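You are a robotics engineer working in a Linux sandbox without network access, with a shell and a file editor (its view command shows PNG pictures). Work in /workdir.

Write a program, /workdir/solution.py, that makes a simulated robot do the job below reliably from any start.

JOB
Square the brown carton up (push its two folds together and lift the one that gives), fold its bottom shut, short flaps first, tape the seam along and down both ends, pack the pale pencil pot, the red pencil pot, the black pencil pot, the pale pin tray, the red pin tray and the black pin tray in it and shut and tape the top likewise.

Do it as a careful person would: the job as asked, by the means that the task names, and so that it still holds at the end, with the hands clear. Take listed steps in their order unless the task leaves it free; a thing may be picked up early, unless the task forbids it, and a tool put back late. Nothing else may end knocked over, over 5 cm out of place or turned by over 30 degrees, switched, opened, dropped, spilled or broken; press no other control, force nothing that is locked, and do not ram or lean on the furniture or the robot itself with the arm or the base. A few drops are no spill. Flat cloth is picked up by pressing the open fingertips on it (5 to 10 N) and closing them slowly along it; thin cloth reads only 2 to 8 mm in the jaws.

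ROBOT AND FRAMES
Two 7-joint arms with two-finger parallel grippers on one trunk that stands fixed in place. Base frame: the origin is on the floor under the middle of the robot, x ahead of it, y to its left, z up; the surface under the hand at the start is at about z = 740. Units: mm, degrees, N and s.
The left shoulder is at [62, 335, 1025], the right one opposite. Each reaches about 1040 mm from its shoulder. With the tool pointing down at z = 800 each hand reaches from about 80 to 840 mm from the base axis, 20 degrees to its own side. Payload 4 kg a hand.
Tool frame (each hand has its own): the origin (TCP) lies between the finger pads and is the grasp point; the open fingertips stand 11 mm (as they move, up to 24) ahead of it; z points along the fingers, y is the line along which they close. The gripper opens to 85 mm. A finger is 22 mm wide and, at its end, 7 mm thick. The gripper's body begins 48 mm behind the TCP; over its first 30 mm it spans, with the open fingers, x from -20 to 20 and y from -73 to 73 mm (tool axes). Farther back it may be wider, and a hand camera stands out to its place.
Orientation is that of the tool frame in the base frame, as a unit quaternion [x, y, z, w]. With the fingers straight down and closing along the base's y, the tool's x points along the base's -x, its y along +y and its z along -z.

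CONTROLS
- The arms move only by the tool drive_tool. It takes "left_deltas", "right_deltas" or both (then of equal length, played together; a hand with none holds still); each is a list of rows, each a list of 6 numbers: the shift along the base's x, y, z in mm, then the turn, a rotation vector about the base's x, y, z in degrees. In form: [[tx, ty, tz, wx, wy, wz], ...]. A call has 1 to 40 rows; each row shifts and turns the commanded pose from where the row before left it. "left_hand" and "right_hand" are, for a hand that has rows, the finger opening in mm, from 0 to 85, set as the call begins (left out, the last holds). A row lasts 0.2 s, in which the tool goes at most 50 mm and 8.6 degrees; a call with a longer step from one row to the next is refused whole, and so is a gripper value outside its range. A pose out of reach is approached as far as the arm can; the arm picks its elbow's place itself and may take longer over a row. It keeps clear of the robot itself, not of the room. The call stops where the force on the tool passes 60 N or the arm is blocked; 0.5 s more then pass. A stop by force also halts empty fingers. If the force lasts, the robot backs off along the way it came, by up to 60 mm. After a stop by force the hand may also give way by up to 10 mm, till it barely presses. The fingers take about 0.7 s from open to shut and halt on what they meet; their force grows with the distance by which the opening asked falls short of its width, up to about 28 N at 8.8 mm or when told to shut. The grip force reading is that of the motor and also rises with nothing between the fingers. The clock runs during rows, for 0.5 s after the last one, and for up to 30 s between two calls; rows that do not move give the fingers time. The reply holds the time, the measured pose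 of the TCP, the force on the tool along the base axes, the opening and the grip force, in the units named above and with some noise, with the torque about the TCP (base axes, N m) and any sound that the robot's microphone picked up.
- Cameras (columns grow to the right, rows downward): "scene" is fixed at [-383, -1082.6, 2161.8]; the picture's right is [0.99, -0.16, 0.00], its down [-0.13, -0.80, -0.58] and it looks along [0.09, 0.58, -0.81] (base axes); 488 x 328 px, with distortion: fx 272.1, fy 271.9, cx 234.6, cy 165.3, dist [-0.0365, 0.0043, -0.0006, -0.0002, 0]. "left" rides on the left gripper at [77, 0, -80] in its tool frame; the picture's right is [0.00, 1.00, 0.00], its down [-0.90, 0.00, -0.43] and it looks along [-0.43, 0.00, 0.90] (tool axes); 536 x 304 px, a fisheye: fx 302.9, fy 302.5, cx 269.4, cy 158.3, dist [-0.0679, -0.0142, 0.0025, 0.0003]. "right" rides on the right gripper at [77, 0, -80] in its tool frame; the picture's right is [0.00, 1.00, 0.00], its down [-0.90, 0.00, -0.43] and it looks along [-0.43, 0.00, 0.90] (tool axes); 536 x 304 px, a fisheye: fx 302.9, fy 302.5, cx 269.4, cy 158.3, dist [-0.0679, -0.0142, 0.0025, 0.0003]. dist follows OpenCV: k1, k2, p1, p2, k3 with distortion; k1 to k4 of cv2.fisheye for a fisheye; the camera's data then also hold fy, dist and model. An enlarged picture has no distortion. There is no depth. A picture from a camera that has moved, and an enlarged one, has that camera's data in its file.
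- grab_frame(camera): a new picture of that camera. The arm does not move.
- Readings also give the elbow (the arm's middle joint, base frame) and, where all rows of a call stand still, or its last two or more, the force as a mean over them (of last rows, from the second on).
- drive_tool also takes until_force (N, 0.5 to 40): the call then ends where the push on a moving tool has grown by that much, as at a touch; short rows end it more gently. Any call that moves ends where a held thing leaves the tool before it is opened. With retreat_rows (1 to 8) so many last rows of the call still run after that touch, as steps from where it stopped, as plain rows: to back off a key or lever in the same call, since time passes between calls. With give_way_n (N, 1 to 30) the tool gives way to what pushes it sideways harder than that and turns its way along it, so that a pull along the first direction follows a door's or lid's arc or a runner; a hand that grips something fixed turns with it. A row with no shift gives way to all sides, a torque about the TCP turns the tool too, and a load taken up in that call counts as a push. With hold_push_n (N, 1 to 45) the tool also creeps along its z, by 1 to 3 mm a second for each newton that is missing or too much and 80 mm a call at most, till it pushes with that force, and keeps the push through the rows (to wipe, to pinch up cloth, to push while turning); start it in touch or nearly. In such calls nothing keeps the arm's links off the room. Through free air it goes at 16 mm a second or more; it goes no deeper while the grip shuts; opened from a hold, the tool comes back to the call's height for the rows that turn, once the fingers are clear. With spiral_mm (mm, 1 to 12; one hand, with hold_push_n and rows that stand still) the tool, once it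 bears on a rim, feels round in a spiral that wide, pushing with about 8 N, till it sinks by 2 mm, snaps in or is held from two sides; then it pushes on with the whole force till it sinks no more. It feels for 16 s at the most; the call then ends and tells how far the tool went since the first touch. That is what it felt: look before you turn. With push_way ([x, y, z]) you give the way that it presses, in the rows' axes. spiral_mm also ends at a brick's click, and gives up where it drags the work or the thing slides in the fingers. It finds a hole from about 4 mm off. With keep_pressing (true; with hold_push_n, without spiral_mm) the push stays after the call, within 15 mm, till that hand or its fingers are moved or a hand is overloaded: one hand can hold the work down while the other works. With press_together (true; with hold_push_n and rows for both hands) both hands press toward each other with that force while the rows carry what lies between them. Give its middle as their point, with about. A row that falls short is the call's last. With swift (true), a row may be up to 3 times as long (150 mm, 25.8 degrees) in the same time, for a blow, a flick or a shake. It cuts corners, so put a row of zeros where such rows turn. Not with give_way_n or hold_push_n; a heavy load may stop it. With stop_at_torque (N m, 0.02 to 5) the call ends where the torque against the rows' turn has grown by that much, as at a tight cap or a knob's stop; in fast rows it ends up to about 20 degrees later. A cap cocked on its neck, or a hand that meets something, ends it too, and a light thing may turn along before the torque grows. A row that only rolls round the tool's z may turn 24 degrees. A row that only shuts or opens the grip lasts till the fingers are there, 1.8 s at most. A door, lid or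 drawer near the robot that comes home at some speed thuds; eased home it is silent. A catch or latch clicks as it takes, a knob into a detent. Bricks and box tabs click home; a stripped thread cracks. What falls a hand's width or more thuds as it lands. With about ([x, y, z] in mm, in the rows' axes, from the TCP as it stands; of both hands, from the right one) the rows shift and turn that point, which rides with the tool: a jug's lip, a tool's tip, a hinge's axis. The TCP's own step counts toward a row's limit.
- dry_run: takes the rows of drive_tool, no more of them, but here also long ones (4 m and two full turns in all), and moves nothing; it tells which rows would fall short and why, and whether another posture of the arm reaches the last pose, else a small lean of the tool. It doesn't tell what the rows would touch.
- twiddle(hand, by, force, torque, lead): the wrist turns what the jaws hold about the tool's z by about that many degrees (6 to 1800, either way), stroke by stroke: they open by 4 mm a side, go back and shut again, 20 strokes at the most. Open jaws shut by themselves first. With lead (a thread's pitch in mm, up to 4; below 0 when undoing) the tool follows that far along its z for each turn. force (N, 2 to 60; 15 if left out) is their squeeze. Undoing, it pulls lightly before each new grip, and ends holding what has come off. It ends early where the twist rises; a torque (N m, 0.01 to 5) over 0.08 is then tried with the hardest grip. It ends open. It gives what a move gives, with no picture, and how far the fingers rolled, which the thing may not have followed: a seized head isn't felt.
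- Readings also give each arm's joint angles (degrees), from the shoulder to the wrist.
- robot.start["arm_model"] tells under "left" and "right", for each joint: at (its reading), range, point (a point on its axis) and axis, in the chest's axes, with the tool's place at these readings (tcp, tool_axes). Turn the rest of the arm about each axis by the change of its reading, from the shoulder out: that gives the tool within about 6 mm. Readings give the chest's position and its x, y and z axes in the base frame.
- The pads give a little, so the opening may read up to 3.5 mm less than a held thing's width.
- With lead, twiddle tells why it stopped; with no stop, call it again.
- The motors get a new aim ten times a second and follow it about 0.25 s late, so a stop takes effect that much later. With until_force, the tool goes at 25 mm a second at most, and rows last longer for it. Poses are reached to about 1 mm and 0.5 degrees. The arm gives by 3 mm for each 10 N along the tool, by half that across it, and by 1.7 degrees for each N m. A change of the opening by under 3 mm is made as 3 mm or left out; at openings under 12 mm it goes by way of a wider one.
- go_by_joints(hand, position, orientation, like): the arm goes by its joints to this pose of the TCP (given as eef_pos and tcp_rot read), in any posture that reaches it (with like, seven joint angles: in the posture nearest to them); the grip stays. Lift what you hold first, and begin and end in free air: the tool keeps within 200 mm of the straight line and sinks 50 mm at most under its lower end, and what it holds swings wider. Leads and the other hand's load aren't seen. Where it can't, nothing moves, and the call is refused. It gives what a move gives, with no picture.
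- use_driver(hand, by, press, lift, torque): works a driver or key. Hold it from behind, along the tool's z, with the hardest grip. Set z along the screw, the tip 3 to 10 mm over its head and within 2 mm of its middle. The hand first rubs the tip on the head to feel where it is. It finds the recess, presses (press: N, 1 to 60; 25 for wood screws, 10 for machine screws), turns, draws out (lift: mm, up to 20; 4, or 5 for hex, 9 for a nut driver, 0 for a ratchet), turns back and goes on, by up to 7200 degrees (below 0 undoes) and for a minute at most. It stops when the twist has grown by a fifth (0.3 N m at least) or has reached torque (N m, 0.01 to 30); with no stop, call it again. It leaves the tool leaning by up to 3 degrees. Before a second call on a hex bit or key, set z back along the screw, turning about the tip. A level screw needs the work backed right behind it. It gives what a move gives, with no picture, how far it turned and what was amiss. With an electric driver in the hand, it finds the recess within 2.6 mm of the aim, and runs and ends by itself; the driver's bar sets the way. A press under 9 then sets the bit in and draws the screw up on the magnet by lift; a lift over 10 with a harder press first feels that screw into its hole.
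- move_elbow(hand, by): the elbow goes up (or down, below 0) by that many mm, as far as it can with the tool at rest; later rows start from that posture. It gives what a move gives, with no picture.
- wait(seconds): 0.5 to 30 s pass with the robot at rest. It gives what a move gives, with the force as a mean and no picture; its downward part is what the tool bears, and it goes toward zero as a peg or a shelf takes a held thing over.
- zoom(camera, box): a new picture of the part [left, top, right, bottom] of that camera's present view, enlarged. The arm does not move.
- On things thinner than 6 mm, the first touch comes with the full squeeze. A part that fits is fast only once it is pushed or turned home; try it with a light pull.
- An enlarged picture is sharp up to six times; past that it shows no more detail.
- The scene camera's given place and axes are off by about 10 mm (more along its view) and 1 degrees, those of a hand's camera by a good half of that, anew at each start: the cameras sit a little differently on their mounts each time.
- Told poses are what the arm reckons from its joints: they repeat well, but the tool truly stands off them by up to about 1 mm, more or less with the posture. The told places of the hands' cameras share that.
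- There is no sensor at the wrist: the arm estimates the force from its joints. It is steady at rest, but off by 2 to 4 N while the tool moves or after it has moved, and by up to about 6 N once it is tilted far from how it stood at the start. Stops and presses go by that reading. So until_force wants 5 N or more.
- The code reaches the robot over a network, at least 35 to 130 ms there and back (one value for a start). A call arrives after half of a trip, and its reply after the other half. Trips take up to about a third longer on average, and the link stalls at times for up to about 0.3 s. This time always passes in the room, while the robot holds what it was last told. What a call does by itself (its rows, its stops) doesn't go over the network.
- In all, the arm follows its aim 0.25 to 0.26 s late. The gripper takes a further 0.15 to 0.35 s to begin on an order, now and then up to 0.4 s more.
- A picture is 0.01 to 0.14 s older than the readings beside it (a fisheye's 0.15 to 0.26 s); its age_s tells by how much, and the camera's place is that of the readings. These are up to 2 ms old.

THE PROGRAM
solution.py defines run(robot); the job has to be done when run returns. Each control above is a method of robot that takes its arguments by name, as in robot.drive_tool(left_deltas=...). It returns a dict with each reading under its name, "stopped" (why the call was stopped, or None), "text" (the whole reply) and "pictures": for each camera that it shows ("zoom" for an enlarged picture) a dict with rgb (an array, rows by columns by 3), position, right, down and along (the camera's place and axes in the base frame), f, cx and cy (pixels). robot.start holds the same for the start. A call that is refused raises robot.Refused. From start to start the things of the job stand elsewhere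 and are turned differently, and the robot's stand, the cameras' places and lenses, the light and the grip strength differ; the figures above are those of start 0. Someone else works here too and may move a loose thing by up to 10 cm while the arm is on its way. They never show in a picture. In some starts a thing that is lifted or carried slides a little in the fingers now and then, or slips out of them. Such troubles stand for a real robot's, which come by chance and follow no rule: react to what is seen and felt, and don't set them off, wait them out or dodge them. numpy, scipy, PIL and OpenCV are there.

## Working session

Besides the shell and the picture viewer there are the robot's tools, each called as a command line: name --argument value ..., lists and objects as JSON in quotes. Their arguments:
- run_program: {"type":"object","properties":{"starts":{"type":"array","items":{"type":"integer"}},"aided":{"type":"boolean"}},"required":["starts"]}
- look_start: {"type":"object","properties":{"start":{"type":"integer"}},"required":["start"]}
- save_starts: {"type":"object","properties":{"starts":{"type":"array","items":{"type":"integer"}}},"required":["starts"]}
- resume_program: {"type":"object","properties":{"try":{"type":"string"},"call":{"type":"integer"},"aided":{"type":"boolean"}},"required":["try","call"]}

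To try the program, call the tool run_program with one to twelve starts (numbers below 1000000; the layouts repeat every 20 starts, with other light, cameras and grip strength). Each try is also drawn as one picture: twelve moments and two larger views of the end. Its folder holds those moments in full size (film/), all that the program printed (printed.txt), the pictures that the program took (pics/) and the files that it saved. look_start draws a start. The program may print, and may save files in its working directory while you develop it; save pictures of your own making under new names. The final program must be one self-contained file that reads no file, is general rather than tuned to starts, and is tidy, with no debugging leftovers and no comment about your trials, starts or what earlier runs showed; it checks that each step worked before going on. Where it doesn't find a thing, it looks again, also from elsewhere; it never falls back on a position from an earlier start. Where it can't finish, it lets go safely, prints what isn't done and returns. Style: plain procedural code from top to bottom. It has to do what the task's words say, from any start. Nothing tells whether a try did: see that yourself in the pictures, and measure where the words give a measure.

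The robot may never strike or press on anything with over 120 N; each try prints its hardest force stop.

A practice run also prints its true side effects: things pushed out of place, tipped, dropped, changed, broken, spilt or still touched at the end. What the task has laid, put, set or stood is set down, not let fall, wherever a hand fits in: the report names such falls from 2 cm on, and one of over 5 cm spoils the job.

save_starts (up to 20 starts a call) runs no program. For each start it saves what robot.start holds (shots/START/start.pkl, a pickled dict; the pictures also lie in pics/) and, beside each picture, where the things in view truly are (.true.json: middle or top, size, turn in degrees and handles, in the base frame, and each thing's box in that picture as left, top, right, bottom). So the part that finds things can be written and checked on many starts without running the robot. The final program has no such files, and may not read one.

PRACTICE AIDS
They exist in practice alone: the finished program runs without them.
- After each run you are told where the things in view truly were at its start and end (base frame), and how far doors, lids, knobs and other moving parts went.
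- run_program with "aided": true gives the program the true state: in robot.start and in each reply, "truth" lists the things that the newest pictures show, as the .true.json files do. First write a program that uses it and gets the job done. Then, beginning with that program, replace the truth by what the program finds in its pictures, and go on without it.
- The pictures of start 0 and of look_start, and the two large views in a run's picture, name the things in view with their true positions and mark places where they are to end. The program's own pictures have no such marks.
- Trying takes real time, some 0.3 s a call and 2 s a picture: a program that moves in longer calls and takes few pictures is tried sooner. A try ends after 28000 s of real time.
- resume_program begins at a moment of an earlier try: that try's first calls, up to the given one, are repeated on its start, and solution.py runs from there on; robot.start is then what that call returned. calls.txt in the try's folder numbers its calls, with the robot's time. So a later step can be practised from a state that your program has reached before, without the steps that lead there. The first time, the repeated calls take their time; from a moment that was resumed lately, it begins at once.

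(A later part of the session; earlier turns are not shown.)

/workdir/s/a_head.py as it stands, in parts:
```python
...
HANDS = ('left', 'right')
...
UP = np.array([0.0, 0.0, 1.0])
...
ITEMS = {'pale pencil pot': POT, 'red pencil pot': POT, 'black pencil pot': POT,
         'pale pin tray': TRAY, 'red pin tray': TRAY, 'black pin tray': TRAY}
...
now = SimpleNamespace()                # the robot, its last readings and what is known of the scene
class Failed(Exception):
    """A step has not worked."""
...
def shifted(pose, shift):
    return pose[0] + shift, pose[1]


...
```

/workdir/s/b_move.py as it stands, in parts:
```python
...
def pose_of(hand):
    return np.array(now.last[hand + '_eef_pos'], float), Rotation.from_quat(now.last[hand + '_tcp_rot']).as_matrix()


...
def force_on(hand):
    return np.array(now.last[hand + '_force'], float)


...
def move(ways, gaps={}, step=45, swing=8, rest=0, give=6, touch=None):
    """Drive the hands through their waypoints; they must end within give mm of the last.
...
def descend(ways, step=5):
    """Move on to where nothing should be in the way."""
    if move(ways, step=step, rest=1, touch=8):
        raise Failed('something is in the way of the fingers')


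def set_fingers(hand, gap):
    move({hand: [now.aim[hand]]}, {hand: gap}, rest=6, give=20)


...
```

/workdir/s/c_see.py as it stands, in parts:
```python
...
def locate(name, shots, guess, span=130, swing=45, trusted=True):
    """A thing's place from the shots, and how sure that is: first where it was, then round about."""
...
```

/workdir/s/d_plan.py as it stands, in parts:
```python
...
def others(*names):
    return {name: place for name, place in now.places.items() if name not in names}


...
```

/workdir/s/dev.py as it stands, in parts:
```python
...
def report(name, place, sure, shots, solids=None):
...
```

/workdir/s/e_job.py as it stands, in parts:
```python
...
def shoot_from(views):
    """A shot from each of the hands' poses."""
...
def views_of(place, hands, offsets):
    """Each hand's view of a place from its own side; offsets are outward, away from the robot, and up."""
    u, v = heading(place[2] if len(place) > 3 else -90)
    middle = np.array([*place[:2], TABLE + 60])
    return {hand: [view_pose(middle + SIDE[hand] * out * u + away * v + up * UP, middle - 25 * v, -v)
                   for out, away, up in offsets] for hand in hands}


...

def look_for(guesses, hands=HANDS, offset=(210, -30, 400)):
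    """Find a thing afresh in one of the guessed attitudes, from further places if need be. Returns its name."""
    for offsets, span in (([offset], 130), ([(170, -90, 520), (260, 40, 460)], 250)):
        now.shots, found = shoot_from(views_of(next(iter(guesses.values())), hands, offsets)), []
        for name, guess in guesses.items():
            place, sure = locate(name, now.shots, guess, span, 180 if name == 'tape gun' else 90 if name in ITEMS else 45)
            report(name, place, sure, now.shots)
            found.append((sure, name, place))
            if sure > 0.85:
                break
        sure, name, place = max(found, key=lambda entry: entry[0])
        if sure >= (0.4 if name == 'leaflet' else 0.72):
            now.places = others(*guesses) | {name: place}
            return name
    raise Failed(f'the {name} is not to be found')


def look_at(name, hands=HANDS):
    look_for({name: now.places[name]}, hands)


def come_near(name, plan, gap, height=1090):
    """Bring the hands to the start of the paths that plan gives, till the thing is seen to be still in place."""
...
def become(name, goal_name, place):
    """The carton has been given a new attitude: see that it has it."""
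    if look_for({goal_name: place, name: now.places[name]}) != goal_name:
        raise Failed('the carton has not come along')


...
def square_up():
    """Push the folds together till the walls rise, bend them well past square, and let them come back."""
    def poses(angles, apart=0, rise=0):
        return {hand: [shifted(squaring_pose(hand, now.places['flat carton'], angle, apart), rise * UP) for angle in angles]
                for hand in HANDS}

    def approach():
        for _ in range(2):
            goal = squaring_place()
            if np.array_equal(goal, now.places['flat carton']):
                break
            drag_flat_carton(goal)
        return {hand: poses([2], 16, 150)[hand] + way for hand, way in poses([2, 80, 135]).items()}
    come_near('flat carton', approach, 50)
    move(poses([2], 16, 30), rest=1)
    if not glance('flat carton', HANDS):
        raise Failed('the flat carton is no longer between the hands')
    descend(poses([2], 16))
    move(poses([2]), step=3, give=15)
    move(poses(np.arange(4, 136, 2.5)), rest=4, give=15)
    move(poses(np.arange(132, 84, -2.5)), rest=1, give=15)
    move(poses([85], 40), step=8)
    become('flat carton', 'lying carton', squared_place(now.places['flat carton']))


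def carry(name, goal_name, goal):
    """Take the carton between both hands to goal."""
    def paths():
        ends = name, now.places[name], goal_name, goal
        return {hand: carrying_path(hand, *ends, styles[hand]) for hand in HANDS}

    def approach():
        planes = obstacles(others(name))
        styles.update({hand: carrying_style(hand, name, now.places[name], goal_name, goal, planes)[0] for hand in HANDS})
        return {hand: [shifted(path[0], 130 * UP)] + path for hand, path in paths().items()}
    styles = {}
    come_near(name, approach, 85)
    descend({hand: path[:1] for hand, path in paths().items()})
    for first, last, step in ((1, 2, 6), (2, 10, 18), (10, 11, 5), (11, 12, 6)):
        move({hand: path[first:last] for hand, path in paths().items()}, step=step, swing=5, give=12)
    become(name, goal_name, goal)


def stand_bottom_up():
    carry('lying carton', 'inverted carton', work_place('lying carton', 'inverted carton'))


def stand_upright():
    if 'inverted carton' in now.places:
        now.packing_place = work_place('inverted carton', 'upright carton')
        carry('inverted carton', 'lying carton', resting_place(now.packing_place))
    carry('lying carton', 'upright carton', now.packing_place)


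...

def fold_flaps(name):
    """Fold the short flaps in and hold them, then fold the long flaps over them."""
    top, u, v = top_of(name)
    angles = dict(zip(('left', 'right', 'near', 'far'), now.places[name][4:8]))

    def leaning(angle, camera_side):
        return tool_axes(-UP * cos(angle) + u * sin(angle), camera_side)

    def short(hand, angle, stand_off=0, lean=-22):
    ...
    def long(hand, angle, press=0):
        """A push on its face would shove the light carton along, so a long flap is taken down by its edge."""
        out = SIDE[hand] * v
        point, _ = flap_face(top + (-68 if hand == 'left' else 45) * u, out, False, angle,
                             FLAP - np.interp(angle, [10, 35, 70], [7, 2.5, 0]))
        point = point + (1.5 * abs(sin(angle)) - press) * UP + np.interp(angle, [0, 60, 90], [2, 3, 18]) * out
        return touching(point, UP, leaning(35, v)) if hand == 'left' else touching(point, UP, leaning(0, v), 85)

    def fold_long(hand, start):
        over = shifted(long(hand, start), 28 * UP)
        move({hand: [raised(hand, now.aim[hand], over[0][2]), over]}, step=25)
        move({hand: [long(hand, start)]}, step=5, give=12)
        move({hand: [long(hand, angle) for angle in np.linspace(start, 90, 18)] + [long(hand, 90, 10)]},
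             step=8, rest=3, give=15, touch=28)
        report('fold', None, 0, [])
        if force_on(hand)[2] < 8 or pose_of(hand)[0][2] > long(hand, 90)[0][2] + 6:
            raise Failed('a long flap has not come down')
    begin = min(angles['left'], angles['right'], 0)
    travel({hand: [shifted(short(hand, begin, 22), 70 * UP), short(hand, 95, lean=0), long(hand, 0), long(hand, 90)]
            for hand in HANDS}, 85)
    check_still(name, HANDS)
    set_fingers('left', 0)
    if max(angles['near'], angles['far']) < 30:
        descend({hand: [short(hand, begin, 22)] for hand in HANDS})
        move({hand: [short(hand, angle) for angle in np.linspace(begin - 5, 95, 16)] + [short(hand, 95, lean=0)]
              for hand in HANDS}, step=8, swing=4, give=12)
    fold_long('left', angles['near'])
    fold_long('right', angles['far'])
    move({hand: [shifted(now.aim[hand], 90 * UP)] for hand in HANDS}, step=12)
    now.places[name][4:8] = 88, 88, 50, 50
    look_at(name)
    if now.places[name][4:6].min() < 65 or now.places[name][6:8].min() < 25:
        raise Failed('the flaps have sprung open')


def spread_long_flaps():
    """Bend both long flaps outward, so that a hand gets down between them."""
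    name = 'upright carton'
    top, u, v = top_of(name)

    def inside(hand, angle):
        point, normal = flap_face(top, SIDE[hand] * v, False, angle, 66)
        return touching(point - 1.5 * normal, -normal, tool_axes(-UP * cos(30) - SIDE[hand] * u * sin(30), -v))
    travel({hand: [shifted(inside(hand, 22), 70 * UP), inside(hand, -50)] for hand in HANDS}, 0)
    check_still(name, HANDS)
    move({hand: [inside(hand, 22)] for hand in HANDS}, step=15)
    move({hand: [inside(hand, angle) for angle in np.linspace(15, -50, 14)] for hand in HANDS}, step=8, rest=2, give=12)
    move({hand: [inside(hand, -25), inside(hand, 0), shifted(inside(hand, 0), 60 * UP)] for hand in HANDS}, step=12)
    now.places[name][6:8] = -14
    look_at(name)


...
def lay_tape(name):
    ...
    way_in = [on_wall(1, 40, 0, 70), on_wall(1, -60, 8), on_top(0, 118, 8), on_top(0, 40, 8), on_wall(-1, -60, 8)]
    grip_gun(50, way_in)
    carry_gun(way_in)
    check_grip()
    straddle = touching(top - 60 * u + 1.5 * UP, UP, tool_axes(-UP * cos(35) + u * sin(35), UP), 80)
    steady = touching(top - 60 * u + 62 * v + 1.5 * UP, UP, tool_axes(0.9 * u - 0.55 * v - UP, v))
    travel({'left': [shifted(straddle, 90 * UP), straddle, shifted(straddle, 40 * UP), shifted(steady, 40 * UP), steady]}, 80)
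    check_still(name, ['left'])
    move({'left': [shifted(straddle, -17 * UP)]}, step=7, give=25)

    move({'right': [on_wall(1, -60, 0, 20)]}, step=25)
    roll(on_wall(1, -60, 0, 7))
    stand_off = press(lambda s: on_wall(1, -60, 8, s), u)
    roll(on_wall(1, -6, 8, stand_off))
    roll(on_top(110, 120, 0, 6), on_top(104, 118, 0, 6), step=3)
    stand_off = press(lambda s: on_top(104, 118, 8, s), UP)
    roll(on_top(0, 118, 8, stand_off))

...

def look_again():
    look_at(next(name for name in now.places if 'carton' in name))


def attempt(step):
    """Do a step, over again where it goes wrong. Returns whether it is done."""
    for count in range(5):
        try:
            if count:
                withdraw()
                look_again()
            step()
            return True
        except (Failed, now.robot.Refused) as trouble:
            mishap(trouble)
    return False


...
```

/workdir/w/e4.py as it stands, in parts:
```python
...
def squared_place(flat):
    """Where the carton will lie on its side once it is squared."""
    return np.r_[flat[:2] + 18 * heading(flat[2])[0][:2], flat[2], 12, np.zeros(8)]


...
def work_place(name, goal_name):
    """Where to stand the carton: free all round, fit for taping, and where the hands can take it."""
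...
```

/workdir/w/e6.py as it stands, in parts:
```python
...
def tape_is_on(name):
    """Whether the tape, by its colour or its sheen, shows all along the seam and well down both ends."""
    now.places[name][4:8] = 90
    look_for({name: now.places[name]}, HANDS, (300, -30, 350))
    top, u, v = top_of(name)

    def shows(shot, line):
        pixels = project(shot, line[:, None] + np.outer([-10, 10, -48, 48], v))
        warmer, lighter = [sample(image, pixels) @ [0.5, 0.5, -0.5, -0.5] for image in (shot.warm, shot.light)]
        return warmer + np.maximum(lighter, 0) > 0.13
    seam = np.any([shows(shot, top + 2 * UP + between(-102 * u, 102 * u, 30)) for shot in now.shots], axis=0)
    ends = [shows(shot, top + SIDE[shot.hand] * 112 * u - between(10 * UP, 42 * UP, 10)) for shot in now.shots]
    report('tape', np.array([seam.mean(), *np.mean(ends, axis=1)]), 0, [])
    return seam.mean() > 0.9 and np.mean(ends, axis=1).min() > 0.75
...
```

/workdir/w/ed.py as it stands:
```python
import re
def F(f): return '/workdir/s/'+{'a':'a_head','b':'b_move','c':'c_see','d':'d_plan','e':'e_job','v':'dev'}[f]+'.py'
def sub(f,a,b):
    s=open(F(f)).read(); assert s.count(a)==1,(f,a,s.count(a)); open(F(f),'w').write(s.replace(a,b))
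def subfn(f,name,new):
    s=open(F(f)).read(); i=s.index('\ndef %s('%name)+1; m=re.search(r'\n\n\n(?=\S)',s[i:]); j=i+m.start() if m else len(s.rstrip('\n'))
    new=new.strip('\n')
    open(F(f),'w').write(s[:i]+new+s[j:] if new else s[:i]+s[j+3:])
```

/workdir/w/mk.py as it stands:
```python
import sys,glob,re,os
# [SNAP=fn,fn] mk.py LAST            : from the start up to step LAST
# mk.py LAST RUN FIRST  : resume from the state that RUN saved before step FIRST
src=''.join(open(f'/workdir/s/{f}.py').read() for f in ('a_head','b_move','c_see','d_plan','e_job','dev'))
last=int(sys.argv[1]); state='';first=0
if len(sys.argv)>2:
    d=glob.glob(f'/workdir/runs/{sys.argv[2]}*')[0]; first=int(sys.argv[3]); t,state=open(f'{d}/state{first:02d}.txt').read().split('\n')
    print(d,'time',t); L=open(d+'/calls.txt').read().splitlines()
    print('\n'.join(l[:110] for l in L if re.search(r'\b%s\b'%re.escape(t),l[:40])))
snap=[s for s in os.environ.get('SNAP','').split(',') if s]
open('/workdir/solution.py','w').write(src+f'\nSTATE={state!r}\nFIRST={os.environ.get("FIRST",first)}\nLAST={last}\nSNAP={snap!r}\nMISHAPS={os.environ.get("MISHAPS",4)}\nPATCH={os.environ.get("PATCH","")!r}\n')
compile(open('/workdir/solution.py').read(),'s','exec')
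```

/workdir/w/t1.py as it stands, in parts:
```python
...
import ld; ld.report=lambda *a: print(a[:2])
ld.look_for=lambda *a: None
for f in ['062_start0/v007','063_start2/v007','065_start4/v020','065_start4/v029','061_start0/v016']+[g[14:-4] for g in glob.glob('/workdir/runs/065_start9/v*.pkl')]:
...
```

View /workdir/w/m.png

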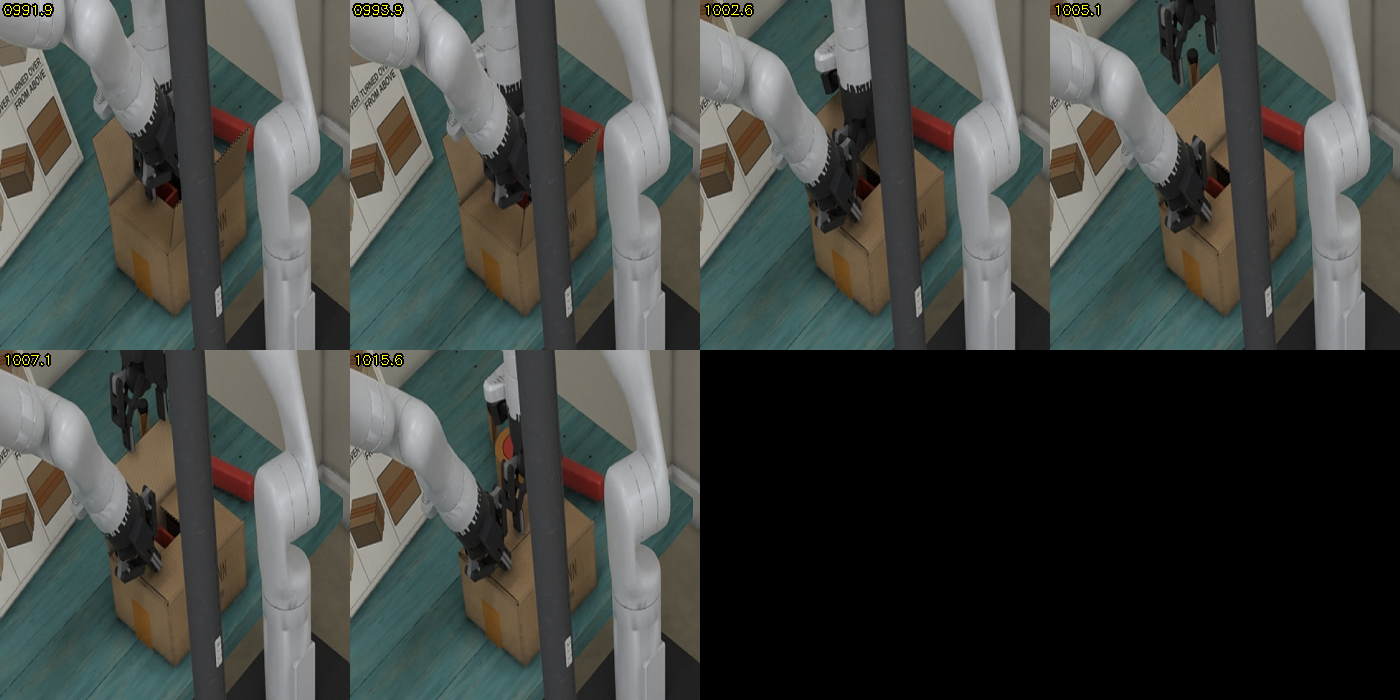

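```bash
cd /workdir; cat > w/e7.py <<'EOF'
from ed import *
subfn('e','look_for','''
def look_for(guesses, hands=HANDS, offset=(210, -30, 400)):
    """Find a thing afresh by one of the guesses at its name and place, from further places if need be."""
    for offsets, span in (([offset], 130), ([(170, -90, 520), (260, 40, 460)], 250)):
        now.shots, found = shoot_from(views_of(guesses[0][1], hands, offsets)), []
        for name, guess in guesses:
            place, sure = locate(name, now.shots, guess, span, 180 if name == 'tape gun' else 90 if name in ITEMS else 45)
            report(name, place, sure, now.shots)
            found.append((sure, name, place))
            if sure > 0.85:
                break
        sure, name, place = max(found, key=lambda entry: entry[0])
        if sure >= (0.4 if name == 'leaflet' else 0.72):
            now.places = others(*dict(guesses)) | {name: place}
            return name
    raise Failed(f'the {name} is not to be found')
''')
sub('e',"look_for({name: now.places[name]}, hands)","look_for([(name, now.places[name])], hands)")
sub('e',"look_for({name: now.places[name]}, HANDS, (300","look_for([(name, now.places[name])], HANDS, (300")
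sub('e',"look_for({goal_name: place, name: now.places[name]})","look_for([(goal_name, place), (name, now.places[name])])")
sub('e',"""        move({hand: [long(hand, angle) for angle in np.linspace(start, 90, 18)] + [long(hand, 90, 10)]},
             step=8, rest=3, give=15, touch=28)
        report('fold', None, 0, [])
        if force_on(hand)[2] < 8 or pose_of(hand)[0][2] > long(hand, 90)[0][2] + 6:
""","""        stopped = move({hand: [long(hand, angle) for angle in np.linspace(start, 90, 18)] + [long(hand, 90, 8)]},
                       step=8, rest=3, give=15, touch=35)
        report('fold', None, 0, [])
        if not stopped and force_on(hand)[2] < 6 or pose_of(hand)[0][2] > long(hand, 90)[0][2] + 6:
""")
sub('e',"""    set_fingers('left', 0)
    if max(""","""    set_fingers('left', 0)
    now.outcomes = [(name, with_flaps(name, *state)) for state in (
        (48, 48, angles['near'], angles['far']), (88, 88, 50, angles['far']), (88, 88, 50, 50))]
    if max(""")
sub('e',"""    now.places[name][4:8] = 88, 88, 50, 50
    look_at(name)
""","""    look_for(now.outcomes[::-1])
""")
sub('e',"""def fold_flaps(name):""","""def with_flaps(name, *angles):
    return np.r_[now.places[name][:4], angles, now.places[name][8:]]


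def fold_flaps(name):""")
sub('e',"inside(hand, -50)] for","inside(hand, -42)] for")
sub('e',"np.linspace(15, -50, 14)","np.linspace(15, -42, 12)")
sub('e',"""    now.places[name][6:8] = -14
    look_at(name)""","""    look_for([(name, with_flaps(name, 0, 0, -16, -16))])""")
sub('e',"""    now.places[name][4:8] = 90
    look_for([(name, now.places[name])], HANDS""","""    look_for([(name, with_flaps(name, 90, 90, 90, 90))], HANDS""")
sub('e',"""    move({'left': [shifted(straddle, -17 * UP)]}, step=7, give=25)
""","""    now.outcomes = [(name, with_flaps(name, 90, 90, 90, 90))]
    move({'left': [shifted(straddle, -17 * UP)]}, step=7, give=25)
""")
subfn('e','look_again','''
def look_again():
    """Find the carton as it was, or as the step that went wrong may have left it."""
    look_for([(name, place) for name, place in now.places.items() if 'carton' in name] + now.outcomes)
''')
sub('e',"""    for count in range(5):
        try:""","""    now.outcomes = []
    for count in range(5):
        try:""")
subfn('e','become','''
def become(name):
    """The carton has been given a new attitude: see that it has it."""
    if look_for(now.outcomes + [(name, now.places[name])]) == name:
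        raise Failed('the carton has not come along')
''')
sub('e',"""    become('flat carton', 'lying carton', squared_place(now.places['flat carton']))""","""    become('flat carton')""")
sub('e',"""    descend(poses([2], 16))
""","""    descend(poses([2], 16))
    now.outcomes = [('lying carton', squared_place(now.places['flat carton']))]
""")
sub('e',"""    come_near('flat carton', approach, 50)
""","""    if 'flat carton' not in now.places:
        return
    come_near('flat carton', approach, 50)
""")
sub('e',"""    for first, last, step in ((1, 2, 6)""","""    now.outcomes = [(goal_name, goal)]
    for first, last, step in ((1, 2, 6)""")
sub('e',"    become(name, goal_name, goal)","    become(name)")
sub('e',"""    carry('lying carton', 'inverted carton', work_place(""","""    if 'lying carton' in now.places:
        carry('lying carton', 'inverted carton', work_place(""")
sub('e',"""    carry('lying carton', 'upright carton', now.packing_place)""","""    if 'lying carton' in now.places:
        carry('lying carton', 'upright carton', now.packing_place)""")
EOF
cd w; python3 e7.py; cd ..; SNAP=lay_tape MISHAPS=2 python3 w/mk.py 18 066_start4 14
```

```text
/workdir/runs/066_start4 time 959.4
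345 959.4 s drive_tool
```

resume_program --try "066_start4" --call 345 --aided true

```text
start 4: the program ran to its end; ended at 1339 s after 209 calls; force stops 0; side effects: none; picture: runs/067_start4/film.png
truly, at the start (base frame, mm): brown carton middle [381.0, -76.0, 742.0], turned -74.0 degrees; pale pencil pot middle [309.0, 294.0, 775.0], turned -42.0 degrees; brown carton inside top [341.0, -88.0, 823.0], turned -74.0 degrees; red pencil pot middle [541.0, 389.0, 775.0], turned 91.0 degrees; black pencil pot middle [590.0, 230.0, 775.0], turned 129.0 degrees; pale pin tray middle [363.0, 117.0, 757.0], turned -155.0 degrees; red pin tray middle [448.0, 236.0, 757.0], turned 152.0 degrees; black pin tray middle [553.0, 86.0, 757.0], turned -90.0 degrees; leaflet middle [732.0, -130.0, 873.0], turned -83.0 degrees; brown carton back top flap middle [511.0, -205.0, 751.0], turned to 0.0 degrees (shut 90.0, open 0.0); brown carton front top flap middle [466.0, -51.0, 742.0], turned to 0.0 degrees (shut 90.0, open 0.0); brown carton left top flap middle [454.0, -23.0, 748.0], turned to 0.0 degrees (shut 90.0, open 0.0); brown carton back wall middle [426.0, -230.0, 751.0], turned to 178.0 degrees (shut 90.0, open 0.0); brown carton left wall middle [373.0, -47.0, 748.0], turned to 2.0 degrees (shut 90.0, open 0.0); brown carton back bottom flap middle [341.0, -254.0, 751.0], turned to 0.0 degrees (shut 90.0, open 0.0); brown carton front bottom flap middle [296.0, -101.0, 742.0], turned to 0.0 degrees (shut 90.0, open 0.0)
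truly, at the end (base frame, mm): brown carton middle [447.0, -347.0, 790.0], turned -88.0 degrees; red tape gun middle [524.0, -500.0, 769.0], turned -1.0 degrees; brown carton right wall middle [368.0, -464.0, 790.0], turned to 88.6 degrees (shut 90.0, open 0.0); brown carton front top flap middle [406.0, -349.0, 838.0], turned to 90.2 degrees (shut 90.0, open 0.0); brown carton back top flap middle [324.0, -355.0, 838.0], turned to 90.1 degrees (shut 90.0, open 0.0); brown carton back wall middle [283.0, -356.0, 790.0], turned to 91.4 degrees (shut 90.0, open 0.0); brown carton left top flap middle [364.0, -281.0, 834.0], turned to 89.9 degrees (shut 90.0, open 0.0); brown carton left wall middle [361.0, -240.0, 790.0], turned to 88.6 degrees (shut 90.0, open 0.0)
truly, parts that move: brown carton back top flap turns from 90 (shut) to 0 (open) degrees: 0 at the start, -19.5 to 90.5 on the way, 90.1 at the end; brown carton front top flap turns from 90 (shut) to 0 (open) degrees: 0 at the start, -49 to 90.3 on the way, 90.2 at the end; brown carton left top flap turns from 90 (shut) to 0 (open) degrees: 0 at the start, 0 to 94.2 on the way, 89.9 at the end; brown carton back wall turns from 90 (shut) to 0 (open) degrees: 178 at the start, 91.3 to 178 on the way, 91.4 at the end; brown carton left wall turns from 90 (shut) to 0 (open) degrees: 2 at the start, 2 to 88.7 on the way, 88.6 at the end; brown carton back bottom flap turns from 90 (shut) to 0 (open) degrees: 0 at the start, 0 to 90.2 on the way, 90 at the end; brown carton front bottom flap turns from 90 (shut) to 0 (open) degrees: 0 at the start, 0 to 90.2 on the way, 90 at the end; brown carton right bottom flap turns from 90 (shut) to 0 (open) degrees: 89.9 at the start, 89.7 to 89.9 on the way, 89.7 at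 the end
1117 tape_seam:1375>lay_tape:1365>roll:1319>move:274 the right hand did not get where it should right hand out of reach, approached as far as the arm can: row 4 (row 4: the arm would meet the robot's body; short by 4.0 mm and 0.0 degrees)
```

```bash
cd /workdir; d=$(ls -d runs/*|tail -1); cat $d/log.txt | cut -c1-130; ls $d/v*carton*png | tail -1
```

```text
14 fold its top shut t 958.8
  971 upright carton [ 361 -338  -91    0    1    1  -17  -22   90   90   90   90] 0.93 err [ 1.1 -0.6  0. ] rb=90 lb=90 rt=-0 lt=
  1000 fold  0.00 F [0.3 3.5 7.7] [ 0.8 -3.5  4.9]
  1013 fold  0.00 F [0.6 2.5 7.1] [-7.4 -0.1 23.8]
  1020 upright carton [ 361 -339  -91   -1   88   88   50   45   90   90   90   90] 0.98 err [0.9 0.4 0. ] rb=90 lb=90 bt=52 rt=88
15 tape its top t 1020.1
  1029 tape gun [ 523.  -541.2   12.9] 0.92 err [ 0.  -0.2 -0.1]
  1032 tape gun [ 523.9 -539.9   13.3] 0.96 err [0.9 1.1 0.3]
  1037 height  1020.00 F [-0.7  1.3  0.7] [-0.2 -2.   2.7]
  1052 grip [2.  0.1 2.  0.1 0.6 0.4] 1.00 true centre [-0.2  0.6  1.8] handle [0.1 0.3 1.1]
  1057 upright carton [ 360 -340  -91   -1   88   88   49   46   90   90   90   90] 1.00 err [-0.  -1.5  0. ] fb=90 lt=88 ft=46 bt
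  1066 roll  0.00 F [-2.4  3.6 24. ] [-0.2 -2.1 -2.6]
  1068 roll  1.00 F [-2.4  3.9 24. ] [ 1.2 -9.6 -3.1]
  1072 roll  2.00 F [-2.4  4.  24.1] [ 1.  -8.8 -4.7]
  1076 roll  1.00 F [-2.4  3.7 23.9] [-0.6 -2.6 -3.3]
  1078 roll  0.00 F [-2.4  3.5 23.8] [ 0.7 -2.8  6.1]
  1083 roll  3.00 F [-2.4  3.4 23.7] [ 0.2 -3.5  7.2]
  1099 roll  0.00 F [-5.5  6.2 19.3] [ 0.7 -2.1 -3.5]
  1100 grip [-1.1 -0.4  0.3 -0.4  0.2 -1.4] 1.00 true centre [ 0.2 -0.8  1.8] handle [-0.5  0.7  1.5]
  1107 roll  3.00 F [-5.3  5.5 19.1] [ 0.4 -2.7  4.2]
  1112 roll  0.00 F [-5.2  5.3 19. ] [ 1.3 -2.4 -2.8]
  1114 roll  1.00 F [-4.7  0.1 15.9] [ 1.1  7.5 -2.2]
  1116 roll  0.00 F [-4.5  0.1 16.1] [ 0.5  4.8 -2.8]
!! 1117 tape_seam:1375>lay_tape:1365>roll:1319>move:274 the right hand did not get where it should right hand out of reach, approa
  1133 height  940.00 F [-2.7 -0.9  0. ] [ 0.1 -1.6 -3.7]
  1144 grip [-1.3 -0.1 -0.4 -0.3  0.2 -0.1] 1.00 true centre [-1.2 -1.1  1.4] handle [-1.7  1.   0.7]
  1152 tape gun [ 525.3 -538.5   12.8] 0.91 err [1.3 1.5 0.8]
  1169 upright carton [ 364 -349  -89   -1   88   88   82   82   90   90   90   90] 0.97 err [0.6 0.3 0. ] rt=90 lt=90 bt=90 ft=90
  1184 tape gun [ 524.6 -538.4   12.5] 0.93 err [0.6 1.6 0.5]
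  1186 tape gun [ 524.4 -538.7   12.8] 0.98 err [0.4 1.3 0.8]
  1192 height  860.00 F [-1.   1.1 -1.2] [-0.2 -0.5  5.6]
  1207 grip [ 0.8 -0.   1.8  0.1  0.6 -0.1] 1.00 true centre [ 0.2 -0.1  1.4] handle [-0.6 -0.2  1.1]
  1212 upright carton [ 363 -348  -89   -1   88   88   79   79   90   90   90   90] 0.99 err [-1.   0.8  0. ] lt=90 ft=90 bt=90 rt
  1222 roll  0.00 F [-4.4  8.2 22. ] [-0.5 -2.1 -2.5]
  1224 roll  1.00 F [-4.5  8.4 22.1] [  0.8 -10.4  -3.5]
  1228 roll  3.00 F [-4.4  8.4 22.1] [-0.6 -8.2 -3.6]
  1232 roll  1.00 F [-4.2  8.  21.8] [ 0.2 -2.6 -2.2]
  1234 roll  0.00 F [-4.1  7.6 21.6] [ 0.5 -2.1  7.8]
  1235 roll  0.00 F [-4.2  7.6 21.8] [ 1.1 -1.2  6.2]
  1241 roll  3.00 F [-4.1  7.5 21.6] [-0.4 -2.6  5.1]
  1254 roll  1.00 F [-5.7  6.2 18.8] [ 0.2 -2.5 -2.1]
  1256 grip [ 0.1 -0.3 -0.7 -0.2  0.2 -0.9] 1.00 true centre [ 0.3 -0.7  1.9] handle [0.5 0.9 0.6]
  1262 roll  3.00 F [-5.   4.8 18.2] [ 1.5 -2.9  6.9]
  1268 roll  0.00 F [-5.   4.3 18.3] [ 1.2 -2.2 -2.2]
  1270 roll  1.00 F [-2.7 -0.2 15.5] [ 0.6  7.  -2.3]
  1274 roll  2.00 F [-2.6 -0.6 15.5] [ 0.5  5.4 -3.5]
  1277 roll  0.00 F [-2.6 -0.3 15.7] [ 0.4 -1.6 -2.9]
  1284 height  860.00 F [-2.   0.8  0.2] [ 0.2 -2.1 -2.1]
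  1294 grip [-2.3 -0.1 -0.  -0.3  0.4 -0.3] 1.00 true centre [-1.1 -1.1  0.3] handle [-2.4  0.1 -0.1]
  1303 tape gun [ 524.5 -538.5   12.2] 0.92 err [1.5 0.5 1.2]
  1319 upright carton [ 365 -351  -88   -1   90   90   85   84   90   90   90   90] 0.89 err [1.  0.9 0. ] rt=90 lt=90 bt=90 ft=90
  1319 tape [1. 1. 1.] 0.00 
16 put the tape gun back t 1319.0
  1324 tape gun [ 522.2 -538.8   11.8] 0.94 err [-0.8  0.2  0.8]
  1326 tape gun [ 522.2 -538.8   12. ] 0.99 err [-0.8  0.2  1. ]
  1339 tape gun [ 523.6 -499.4   -1.2] 0.96 err [-0.4  0.6 -0.2]
runs/067_start4/v018_upright_carton.png
```

```bash
cd /workdir; ls; wc -l s/*.py; cat s/a_head.py s/b_move.py
```

```text
pics
runs
s
s_bak1
s_bak2
shots
solution.py
start0
w
  122 s/a_head.py
  220 s/b_move.py
  272 s/c_see.py
  312 s/d_plan.py
   77 s/dev.py
  562 s/e_job.py
 1565 total
"""Square a flat carton up, tape its bottom, pack six things in it and tape its top.

Units are mm, degrees and N in the robot's base frame. A pose is (position, rotation matrix).
The carton's own axes are u (along the seam, from its left end to its right end), v (across
the seam, away from the robot) and UP.
"""
from bisect import insort
from contextlib import suppress
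from itertools import product
from types import SimpleNamespace

import cv2
import numpy as np
from scipy.optimize import least_squares
from scipy.spatial import ConvexHull
from scipy.spatial.transform import Rotation

HANDS = ('left', 'right')
SIDE = {'left': -1, 'right': 1}        # the end of the carton, along u, that each hand works at
UP = np.array([0.0, 0.0, 1.0])
TABLE = 740.0
SHOULDER = {'left': np.array([60.0, 332, 1025]), 'right': np.array([60.0, -332, 1025])}
WRIST, REACH = 310, 715                # the wrist's distance behind the TCP, and at most from the shoulder
MAST = np.array([-60.0, 0.0])          # the post that stands behind and between the arms

POT, TRAY = (52, 52, 70), (80, 52, 34)
ITEMS = {'pale pencil pot': POT, 'red pencil pot': POT, 'black pencil pot': POT,
         'pale pin tray': TRAY, 'red pin tray': TRAY, 'black pin tray': TRAY}

# The carton's outer half sizes, and the length of its flaps.
HALF_LENGTH, HALF_WIDTH, HALF_HEIGHT, FLAP = 113.0, 83.0, 48.0, 82.0
SURE, GLIMPSED = 0.6, 0.4              # the share of an outline that pictures must bear out
STYLES = list(product((58, 48), (25, 40, 55, 70, 85)))   # how a hand may lean and roll on the carton's end
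SQUARED = ('lying carton', 'inverted carton', 'upright carton')

# The tape gun's own frame: x from the handle to the nose, z along the roll's axle.
GUN_HEIGHT = TABLE + 29
ROLLER = np.array([141.5, -50.5, 0.0])
HUB = np.array([37.5, 8.5, 25.0])

# A hand camera in its tool's frame: place, and axes right, down, along as columns.
CAMERA_AT = np.array([77.0, 0.0, -80.0])
CAMERA_AXES = np.array([[0, 1, 0], [-0.9027, 0, -0.4302], [-0.4302, 0, 0.9027]]).T

now = SimpleNamespace()                # the robot, its last readings and what is known of the scene


class Failed(Exception):
    """A step has not worked."""


class OutOfReach(Failed):
    """An arm has not got to a pose."""


# ---------------------------------------------------------------- geometry

def sin(degrees):
    return np.sin(np.radians(degrees))


def cos(degrees):
    return np.cos(np.radians(degrees))


def unit(vector):
    return np.asarray(vector, float) / np.linalg.norm(vector)


def turn(axis, degrees):
    return Rotation.from_rotvec(unit(axis) * degrees, degrees=True).as_matrix()


def spin(rotation_vector):
    return Rotation.from_rotvec(rotation_vector, degrees=True).as_matrix()


def turn_between(first, second):
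    return Rotation.from_matrix(second @ first.T).as_rotvec(degrees=True)


def heading(yaw):
    """The level axes u and v of a thing that is turned by yaw."""
    return np.array([cos(yaw), sin(yaw), 0.0]), np.array([-sin(yaw), cos(yaw), 0.0])


def tool_axes(fingers, camera_side):
    """The tool's rotation, from the way its fingers point and the side its camera is on."""
    z = unit(fingers)
    x = unit(camera_side - z * (camera_side @ z))
    return np.column_stack([x, np.cross(z, x), z])


def shifted(pose, shift):
    return pose[0] + shift, pose[1]


def block(x, y, z):
    return np.array(list(product(x, y, z)), float)


def drum(x, y, radius, z):
    angles = np.arange(0, 360, 15)
    return np.array([(x + radius * cos(a), y + radius * sin(a), h) for a in angles for h in z])


def tip_reach(gap):
    """How far the fingertips stand ahead of the TCP."""
    return np.interp(gap, [0, 40, 50, 70, 85], [24, 22.7, 22.3, 17, 11])


def hand_blocks(gap):
    """The hand's bulk in the tool frame: fingers, body, camera and wrist."""
    tip, inner = tip_reach(gap), gap / 2
    blocks = []
    for s in (-1, 1):
        blocks += [block((-11, 11), (s * inner, s * (inner + 8)), (tip - 24, tip)),
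                   block((-14, 14), (s * inner, s * (inner + 15)), (tip - 40, tip - 24)),
                   block((-20, 20), (s * inner, s * min(73, inner + 36)), (tip - 56, tip - 40)),
                   block((-20, 20), (0, s * min(73, inner + 62)), (-85, tip - 56))]
    return blocks + [block((-36, 36), (-36, 36), (-135, -75)), block((-56, 99), (-18, 18), (-124, -86)),
                     block((-40, 78), (-47, 47), (-160, -135)), block((-44, 44), (-44, 44), (-330, -160))]


# ---------------------------------------------------------------- the arms' kinematics

def read_arms(start):
    chest = np.array(start['chest position'])
    now.arm = {}
    for hand in HANDS:
        model = start['arm_model'][hand]
        axes = np.array([unit(axis) for axis in model['axis']])
        now.arm[hand] = SimpleNamespace(
            at=np.array(model['at']), range=np.array(model['range']), points=np.array(model['point']) + chest,
            axes=axes, cross=[np.cross(np.eye(3), axis) for axis in axes], tcp=np.array(model['tcp']) + chest,
            tool=Rotation.from_matrix(np.array(model['tool_axes']).T).as_matrix())


def forward(hand, postures):
    """For each posture: the tool's position and rotation, and the joints' points and axes."""
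    arm, points, axes = now.arm[hand], [], []
    sines, cosines = sin(postures - arm.at)[..., None, None], cos(postures - arm.at)[..., None, None]
    rotation, shift = np.tile(np.eye(3), (len(postures), 1, 1)), 0
    for i, cross in enumerate(arm.cross):
        points.append(rotation @ arm.points[i] + shift)
        axes.append(rotation @ arm.axes[i])
        rotation = rotation @ (np.eye(3) + sines[:, i] * cross + (1 - cosines[:, i]) * (cross @ cross))
        shift = points[i] - rotation @ arm.points[i]
    return rotation @ arm.tcp + shift, rotation @ arm.tool, np.stack(points, 1), np.stack(axes, 1)


def inverse(hand, postures, pose, rounds):
    """Bend each posture toward the pose. Returns them, how far each misses it, and the elbows."""
    for _ in range(rounds):
        position, rotation, points, axes = forward(hand, postures)
        error = np.hstack([pose[0] - position,
                           300 * Rotation.from_matrix(pose[1] @ rotation.transpose(0, 2, 1)).as_rotvec()])
        miss = np.linalg.norm(error, axis=1)
        if miss.max() < 0.5:
            break
        levers = np.concatenate([np.cross(axes, position[:, None] - points), 300 * axes], axis=2)
        error *= np.minimum(1, 120 / (miss + 1e-9))[:, None]
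        step = levers @ np.linalg.solve(levers.transpose(0, 2, 1) @ levers + 100 * np.eye(6), error[..., None])
        postures = postures + np.degrees(step[..., 0])
    return postures, miss, points[:, 3]


def in_steps(path, step, swing):
    poses = path[:1]
    for position, rotation in path[1:]:
        start, rotation_vector = poses[-1], turn_between(poses[-1][1], rotation)
        count = int(max(np.linalg.norm(position - start[0]) / step, np.linalg.norm(rotation_vector) / swing)) + 1
        poses += [(start[0] + (position - start[0]) * k / count, spin(rotation_vector * k / count) @ start[1])
                  for k in range(1, count + 1)]
    return poses


def strain(hand, postures, path):
    """How awkward the path is at its worst, from each posture: joint limits, reach, a low elbow."""
    worst, limits = 0, now.arm[hand].range
    for pose in in_steps(path, 70, 18):
        postures, miss, elbow = inverse(hand, postures, pose, 5)
        room = np.minimum(postures - limits[:, 0], limits[:, 1] - postures)
        cost = (np.maximum(0, 22 - room) ** 2).sum(1) / 50 + np.minimum(miss, 100) * (miss > 1)
        cost += (np.maximum(0, 1150 - elbow[:, 2]) / 50) ** 2 + (1450 - elbow[:, 2]) / 300
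        cost += (postures[:, 2] / 120) ** 2 + (np.maximum(0, 200 + SIDE[hand] * elbow[:, 1]) / 90) ** 2
        cost += (np.maximum(0, 220 - np.linalg.norm(elbow[:, :2] - MAST, axis=1)) / 25) ** 2
        worst = np.maximum(worst, cost)
    return worst


def best_posture(hand, path):
    """The joint angles to begin the path with, and their strain."""
    bearing = SIDE[hand] * np.degrees(np.arctan2(path[0][0][1] + SIDE[hand] * 330, path[0][0][0] - 60))
    seeds = np.array([[bearing + 0.8 * swivel, 30, swivel, 90, twist, 70, 0]
                      for swivel in range(-90, 91, 20) for twist in (0, 90, -90)], float)
    postures, miss, _ = inverse(hand, seeds, path[0], 35)
    postures = np.vstack([postures[miss < 1], postures[miss < 1] * [1, 1, 1, 1, 1, -1, 1] + [0, 0, 0, 0, 180, 0, 180]])
    postures = (postures + 180) % 360 - 180
    limits = now.arm[hand].range
    postures = postures[((postures > limits[:, 0]) & (postures < limits[:, 1])).all(1)]
    if not len(postures):
        return None, 200
    costs = strain(hand, postures, path)
    return postures[costs.argmin()], costs.min()


# ---------------------------------------------------------------- moving

def command(control, **arguments):
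    now.last = getattr(now.robot, control)(**arguments)
    return now.last['stopped']


def pose_of(hand):
    return np.array(now.last[hand + '_eef_pos'], float), Rotation.from_quat(now.last[hand + '_tcp_rot']).as_matrix()


def gap_of(hand):
    return now.last[hand + '_finger_gap']


def force_on(hand):
    return np.array(now.last[hand + '_force'], float)


def check_hold():
    """Fingers that have come shut have lost what they held."""
    if now.held and gap_of(now.holder) < (12 if now.held == 'tape gun' else 1.5):
        lost, now.held = now.held, None
        raise Failed(f'the {lost} has slipped out of the fingers')


def rows_to(ways, step, swing):
    """Rows that take the hands through their waypoints together, and the waypoint of each row."""
    rows, legs, at = {hand: [] for hand in ways}, [], dict(now.aim)
    for leg, poses in enumerate(zip(*ways.values())):
        deltas = [np.r_[pose[0] - at[hand][0], turn_between(at[hand][1], pose[1])] for hand, pose in zip(ways, poses)]
        count = int(max(max(np.linalg.norm(d[:3]) / step, np.linalg.norm(d[3:]) / swing) for d in deltas)) + 1
        for hand, delta in zip(ways, deltas):
            rows[hand] += [(delta / count).tolist()] * count
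        legs += [leg] * count
        at = dict(zip(ways, poses))
    return rows, legs


def move(ways, gaps={}, step=45, swing=8, rest=0, give=6, touch=None):
    """Drive the hands through their waypoints; they must end within give mm of the last.
    With touch they stop where they meet that force, and the result tells if they did."""
    rows, legs = rows_to(ways, step, swing)
    options = {hand + '_hand': gap for hand, gap in gaps.items()} | ({'until_force': touch} if touch else {})
    for first in range(0, len(legs) + rest, 40):
        began = now.last['time']
        stopped = command('drive_tool', **options,
                          **{hand + '_deltas': (rows[hand] + [[0] * 6] * rest)[first:first + 40] for hand in ways})
        now.heard += now.last['text']
        if stopped:
            now.aim.update({hand: pose_of(hand) for hand in (ways if 'left the tool' in stopped else HANDS)})
        check_hold()
        if stopped and 'left the tool' in stopped:
            leg = legs[min(first + max(0, int((now.last['time'] - began - 1) / 0.2)), len(legs) - 1)]
            return move({hand: way[leg:] for hand, way in ways.items()}, gaps, step, swing, rest, give, touch)
        if stopped and touch:
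            return True
        if stopped:
            raise Failed(stopped)
    missed = []
    for hand, way in ways.items():
        position, rotation = pose_of(hand)
        if np.linalg.norm(position - way[-1][0]) > give or np.linalg.norm(turn_between(rotation, way[-1][1])) > give / 2:
            missed.append(hand)
        now.aim[hand] = (position, rotation) if hand in missed or 'out of reach' in now.last['text'] else way[-1]
    if missed:
        raise OutOfReach(f'the {missed[0]} hand did not get where it should')
    return False


def descend(ways, step=5):
    """Move on to where nothing should be in the way."""
    if move(ways, step=step, rest=1, touch=8):
        raise Failed('something is in the way of the fingers')


def set_fingers(hand, gap):
    move({hand: [now.aim[hand]]}, {hand: gap}, rest=6, give=20)


def raised(hand, pose, height):
    """The pose lifted to the height, and drawn toward the shoulder where the arm would not reach it there."""
    if pose[0][2] >= height:
        return pose
    pose = shifted(pose, UP * (height - pose[0][2]))
    wrist = pose[0] - WRIST * pose[1][:, 2] - SHOULDER[hand]
    level = wrist * [1, 1, 0]
    return shifted(pose, -unit(level) * max(0, np.linalg.norm(level) - np.sqrt(max(0, REACH ** 2 - wrist[2] ** 2))))


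def change_posture(hand, pose, posture, splits=2):
    """Go to the pose by the joints; where no way is found, by way of a posture halfway there."""
    try:
        stopped = command('go_by_joints', hand=hand, position=pose[0].tolist(), like=posture.tolist(),
                          orientation=Rotation.from_matrix(pose[1]).as_quat().tolist())
    except now.robot.Refused:
        if splits:
            halfway = (posture + np.array([now.last[hand + '_joint angles']])) / 2
            middle = (pose[0] + pose_of(hand)[0]) / 2 + 40 * UP, forward(hand, halfway)[1][0]
            change_posture(hand, middle, inverse(hand, halfway, middle, 20)[0][0], splits - 1)
            change_posture(hand, pose, posture, splits - 1)
        return
    now.aim[hand] = pose_of(hand)
    check_hold()
    if stopped:
        raise Failed(stopped)


def travel(paths, gap=None, height=1090, slack=2):
    """Take the hands over everything to the start of their paths, in postures that suit the rest."""
    move({hand: [raised(hand, now.aim[hand], height)] for hand in paths}, give=np.inf)
    for hand, path in paths.items():
        path = [raised(hand, path[0], height)] + path
        posture, cost = best_posture(hand, path)
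        direct = strain(hand, np.array([now.last[hand + '_joint angles']]), [now.aim[hand]] + path)[0]
        if posture is not None and direct > cost + slack:
            change_posture(hand, path[0], posture)
    try:
        move({hand: [raised(hand, path[0], height), path[0]] for hand, path in paths.items()},
             {hand: gap for hand in paths if gap is not None and not (now.held and hand == now.holder)}, rest=1)
    except OutOfReach:
        if slack < 0:
            raise
        travel(paths, gap, height, -np.inf)


def other(hand):
    return HANDS[hand == 'left']


def stand_by(hand):
    """Take the hand out of the other's way."""
    pose = np.array([340.0, -700 * SIDE[hand], 1100]), tool_axes(-UP, np.array([1.0, 0, 0]))
    if np.linalg.norm(now.aim[hand][0] - pose[0]) > 20:
        travel({hand: [pose]})
```

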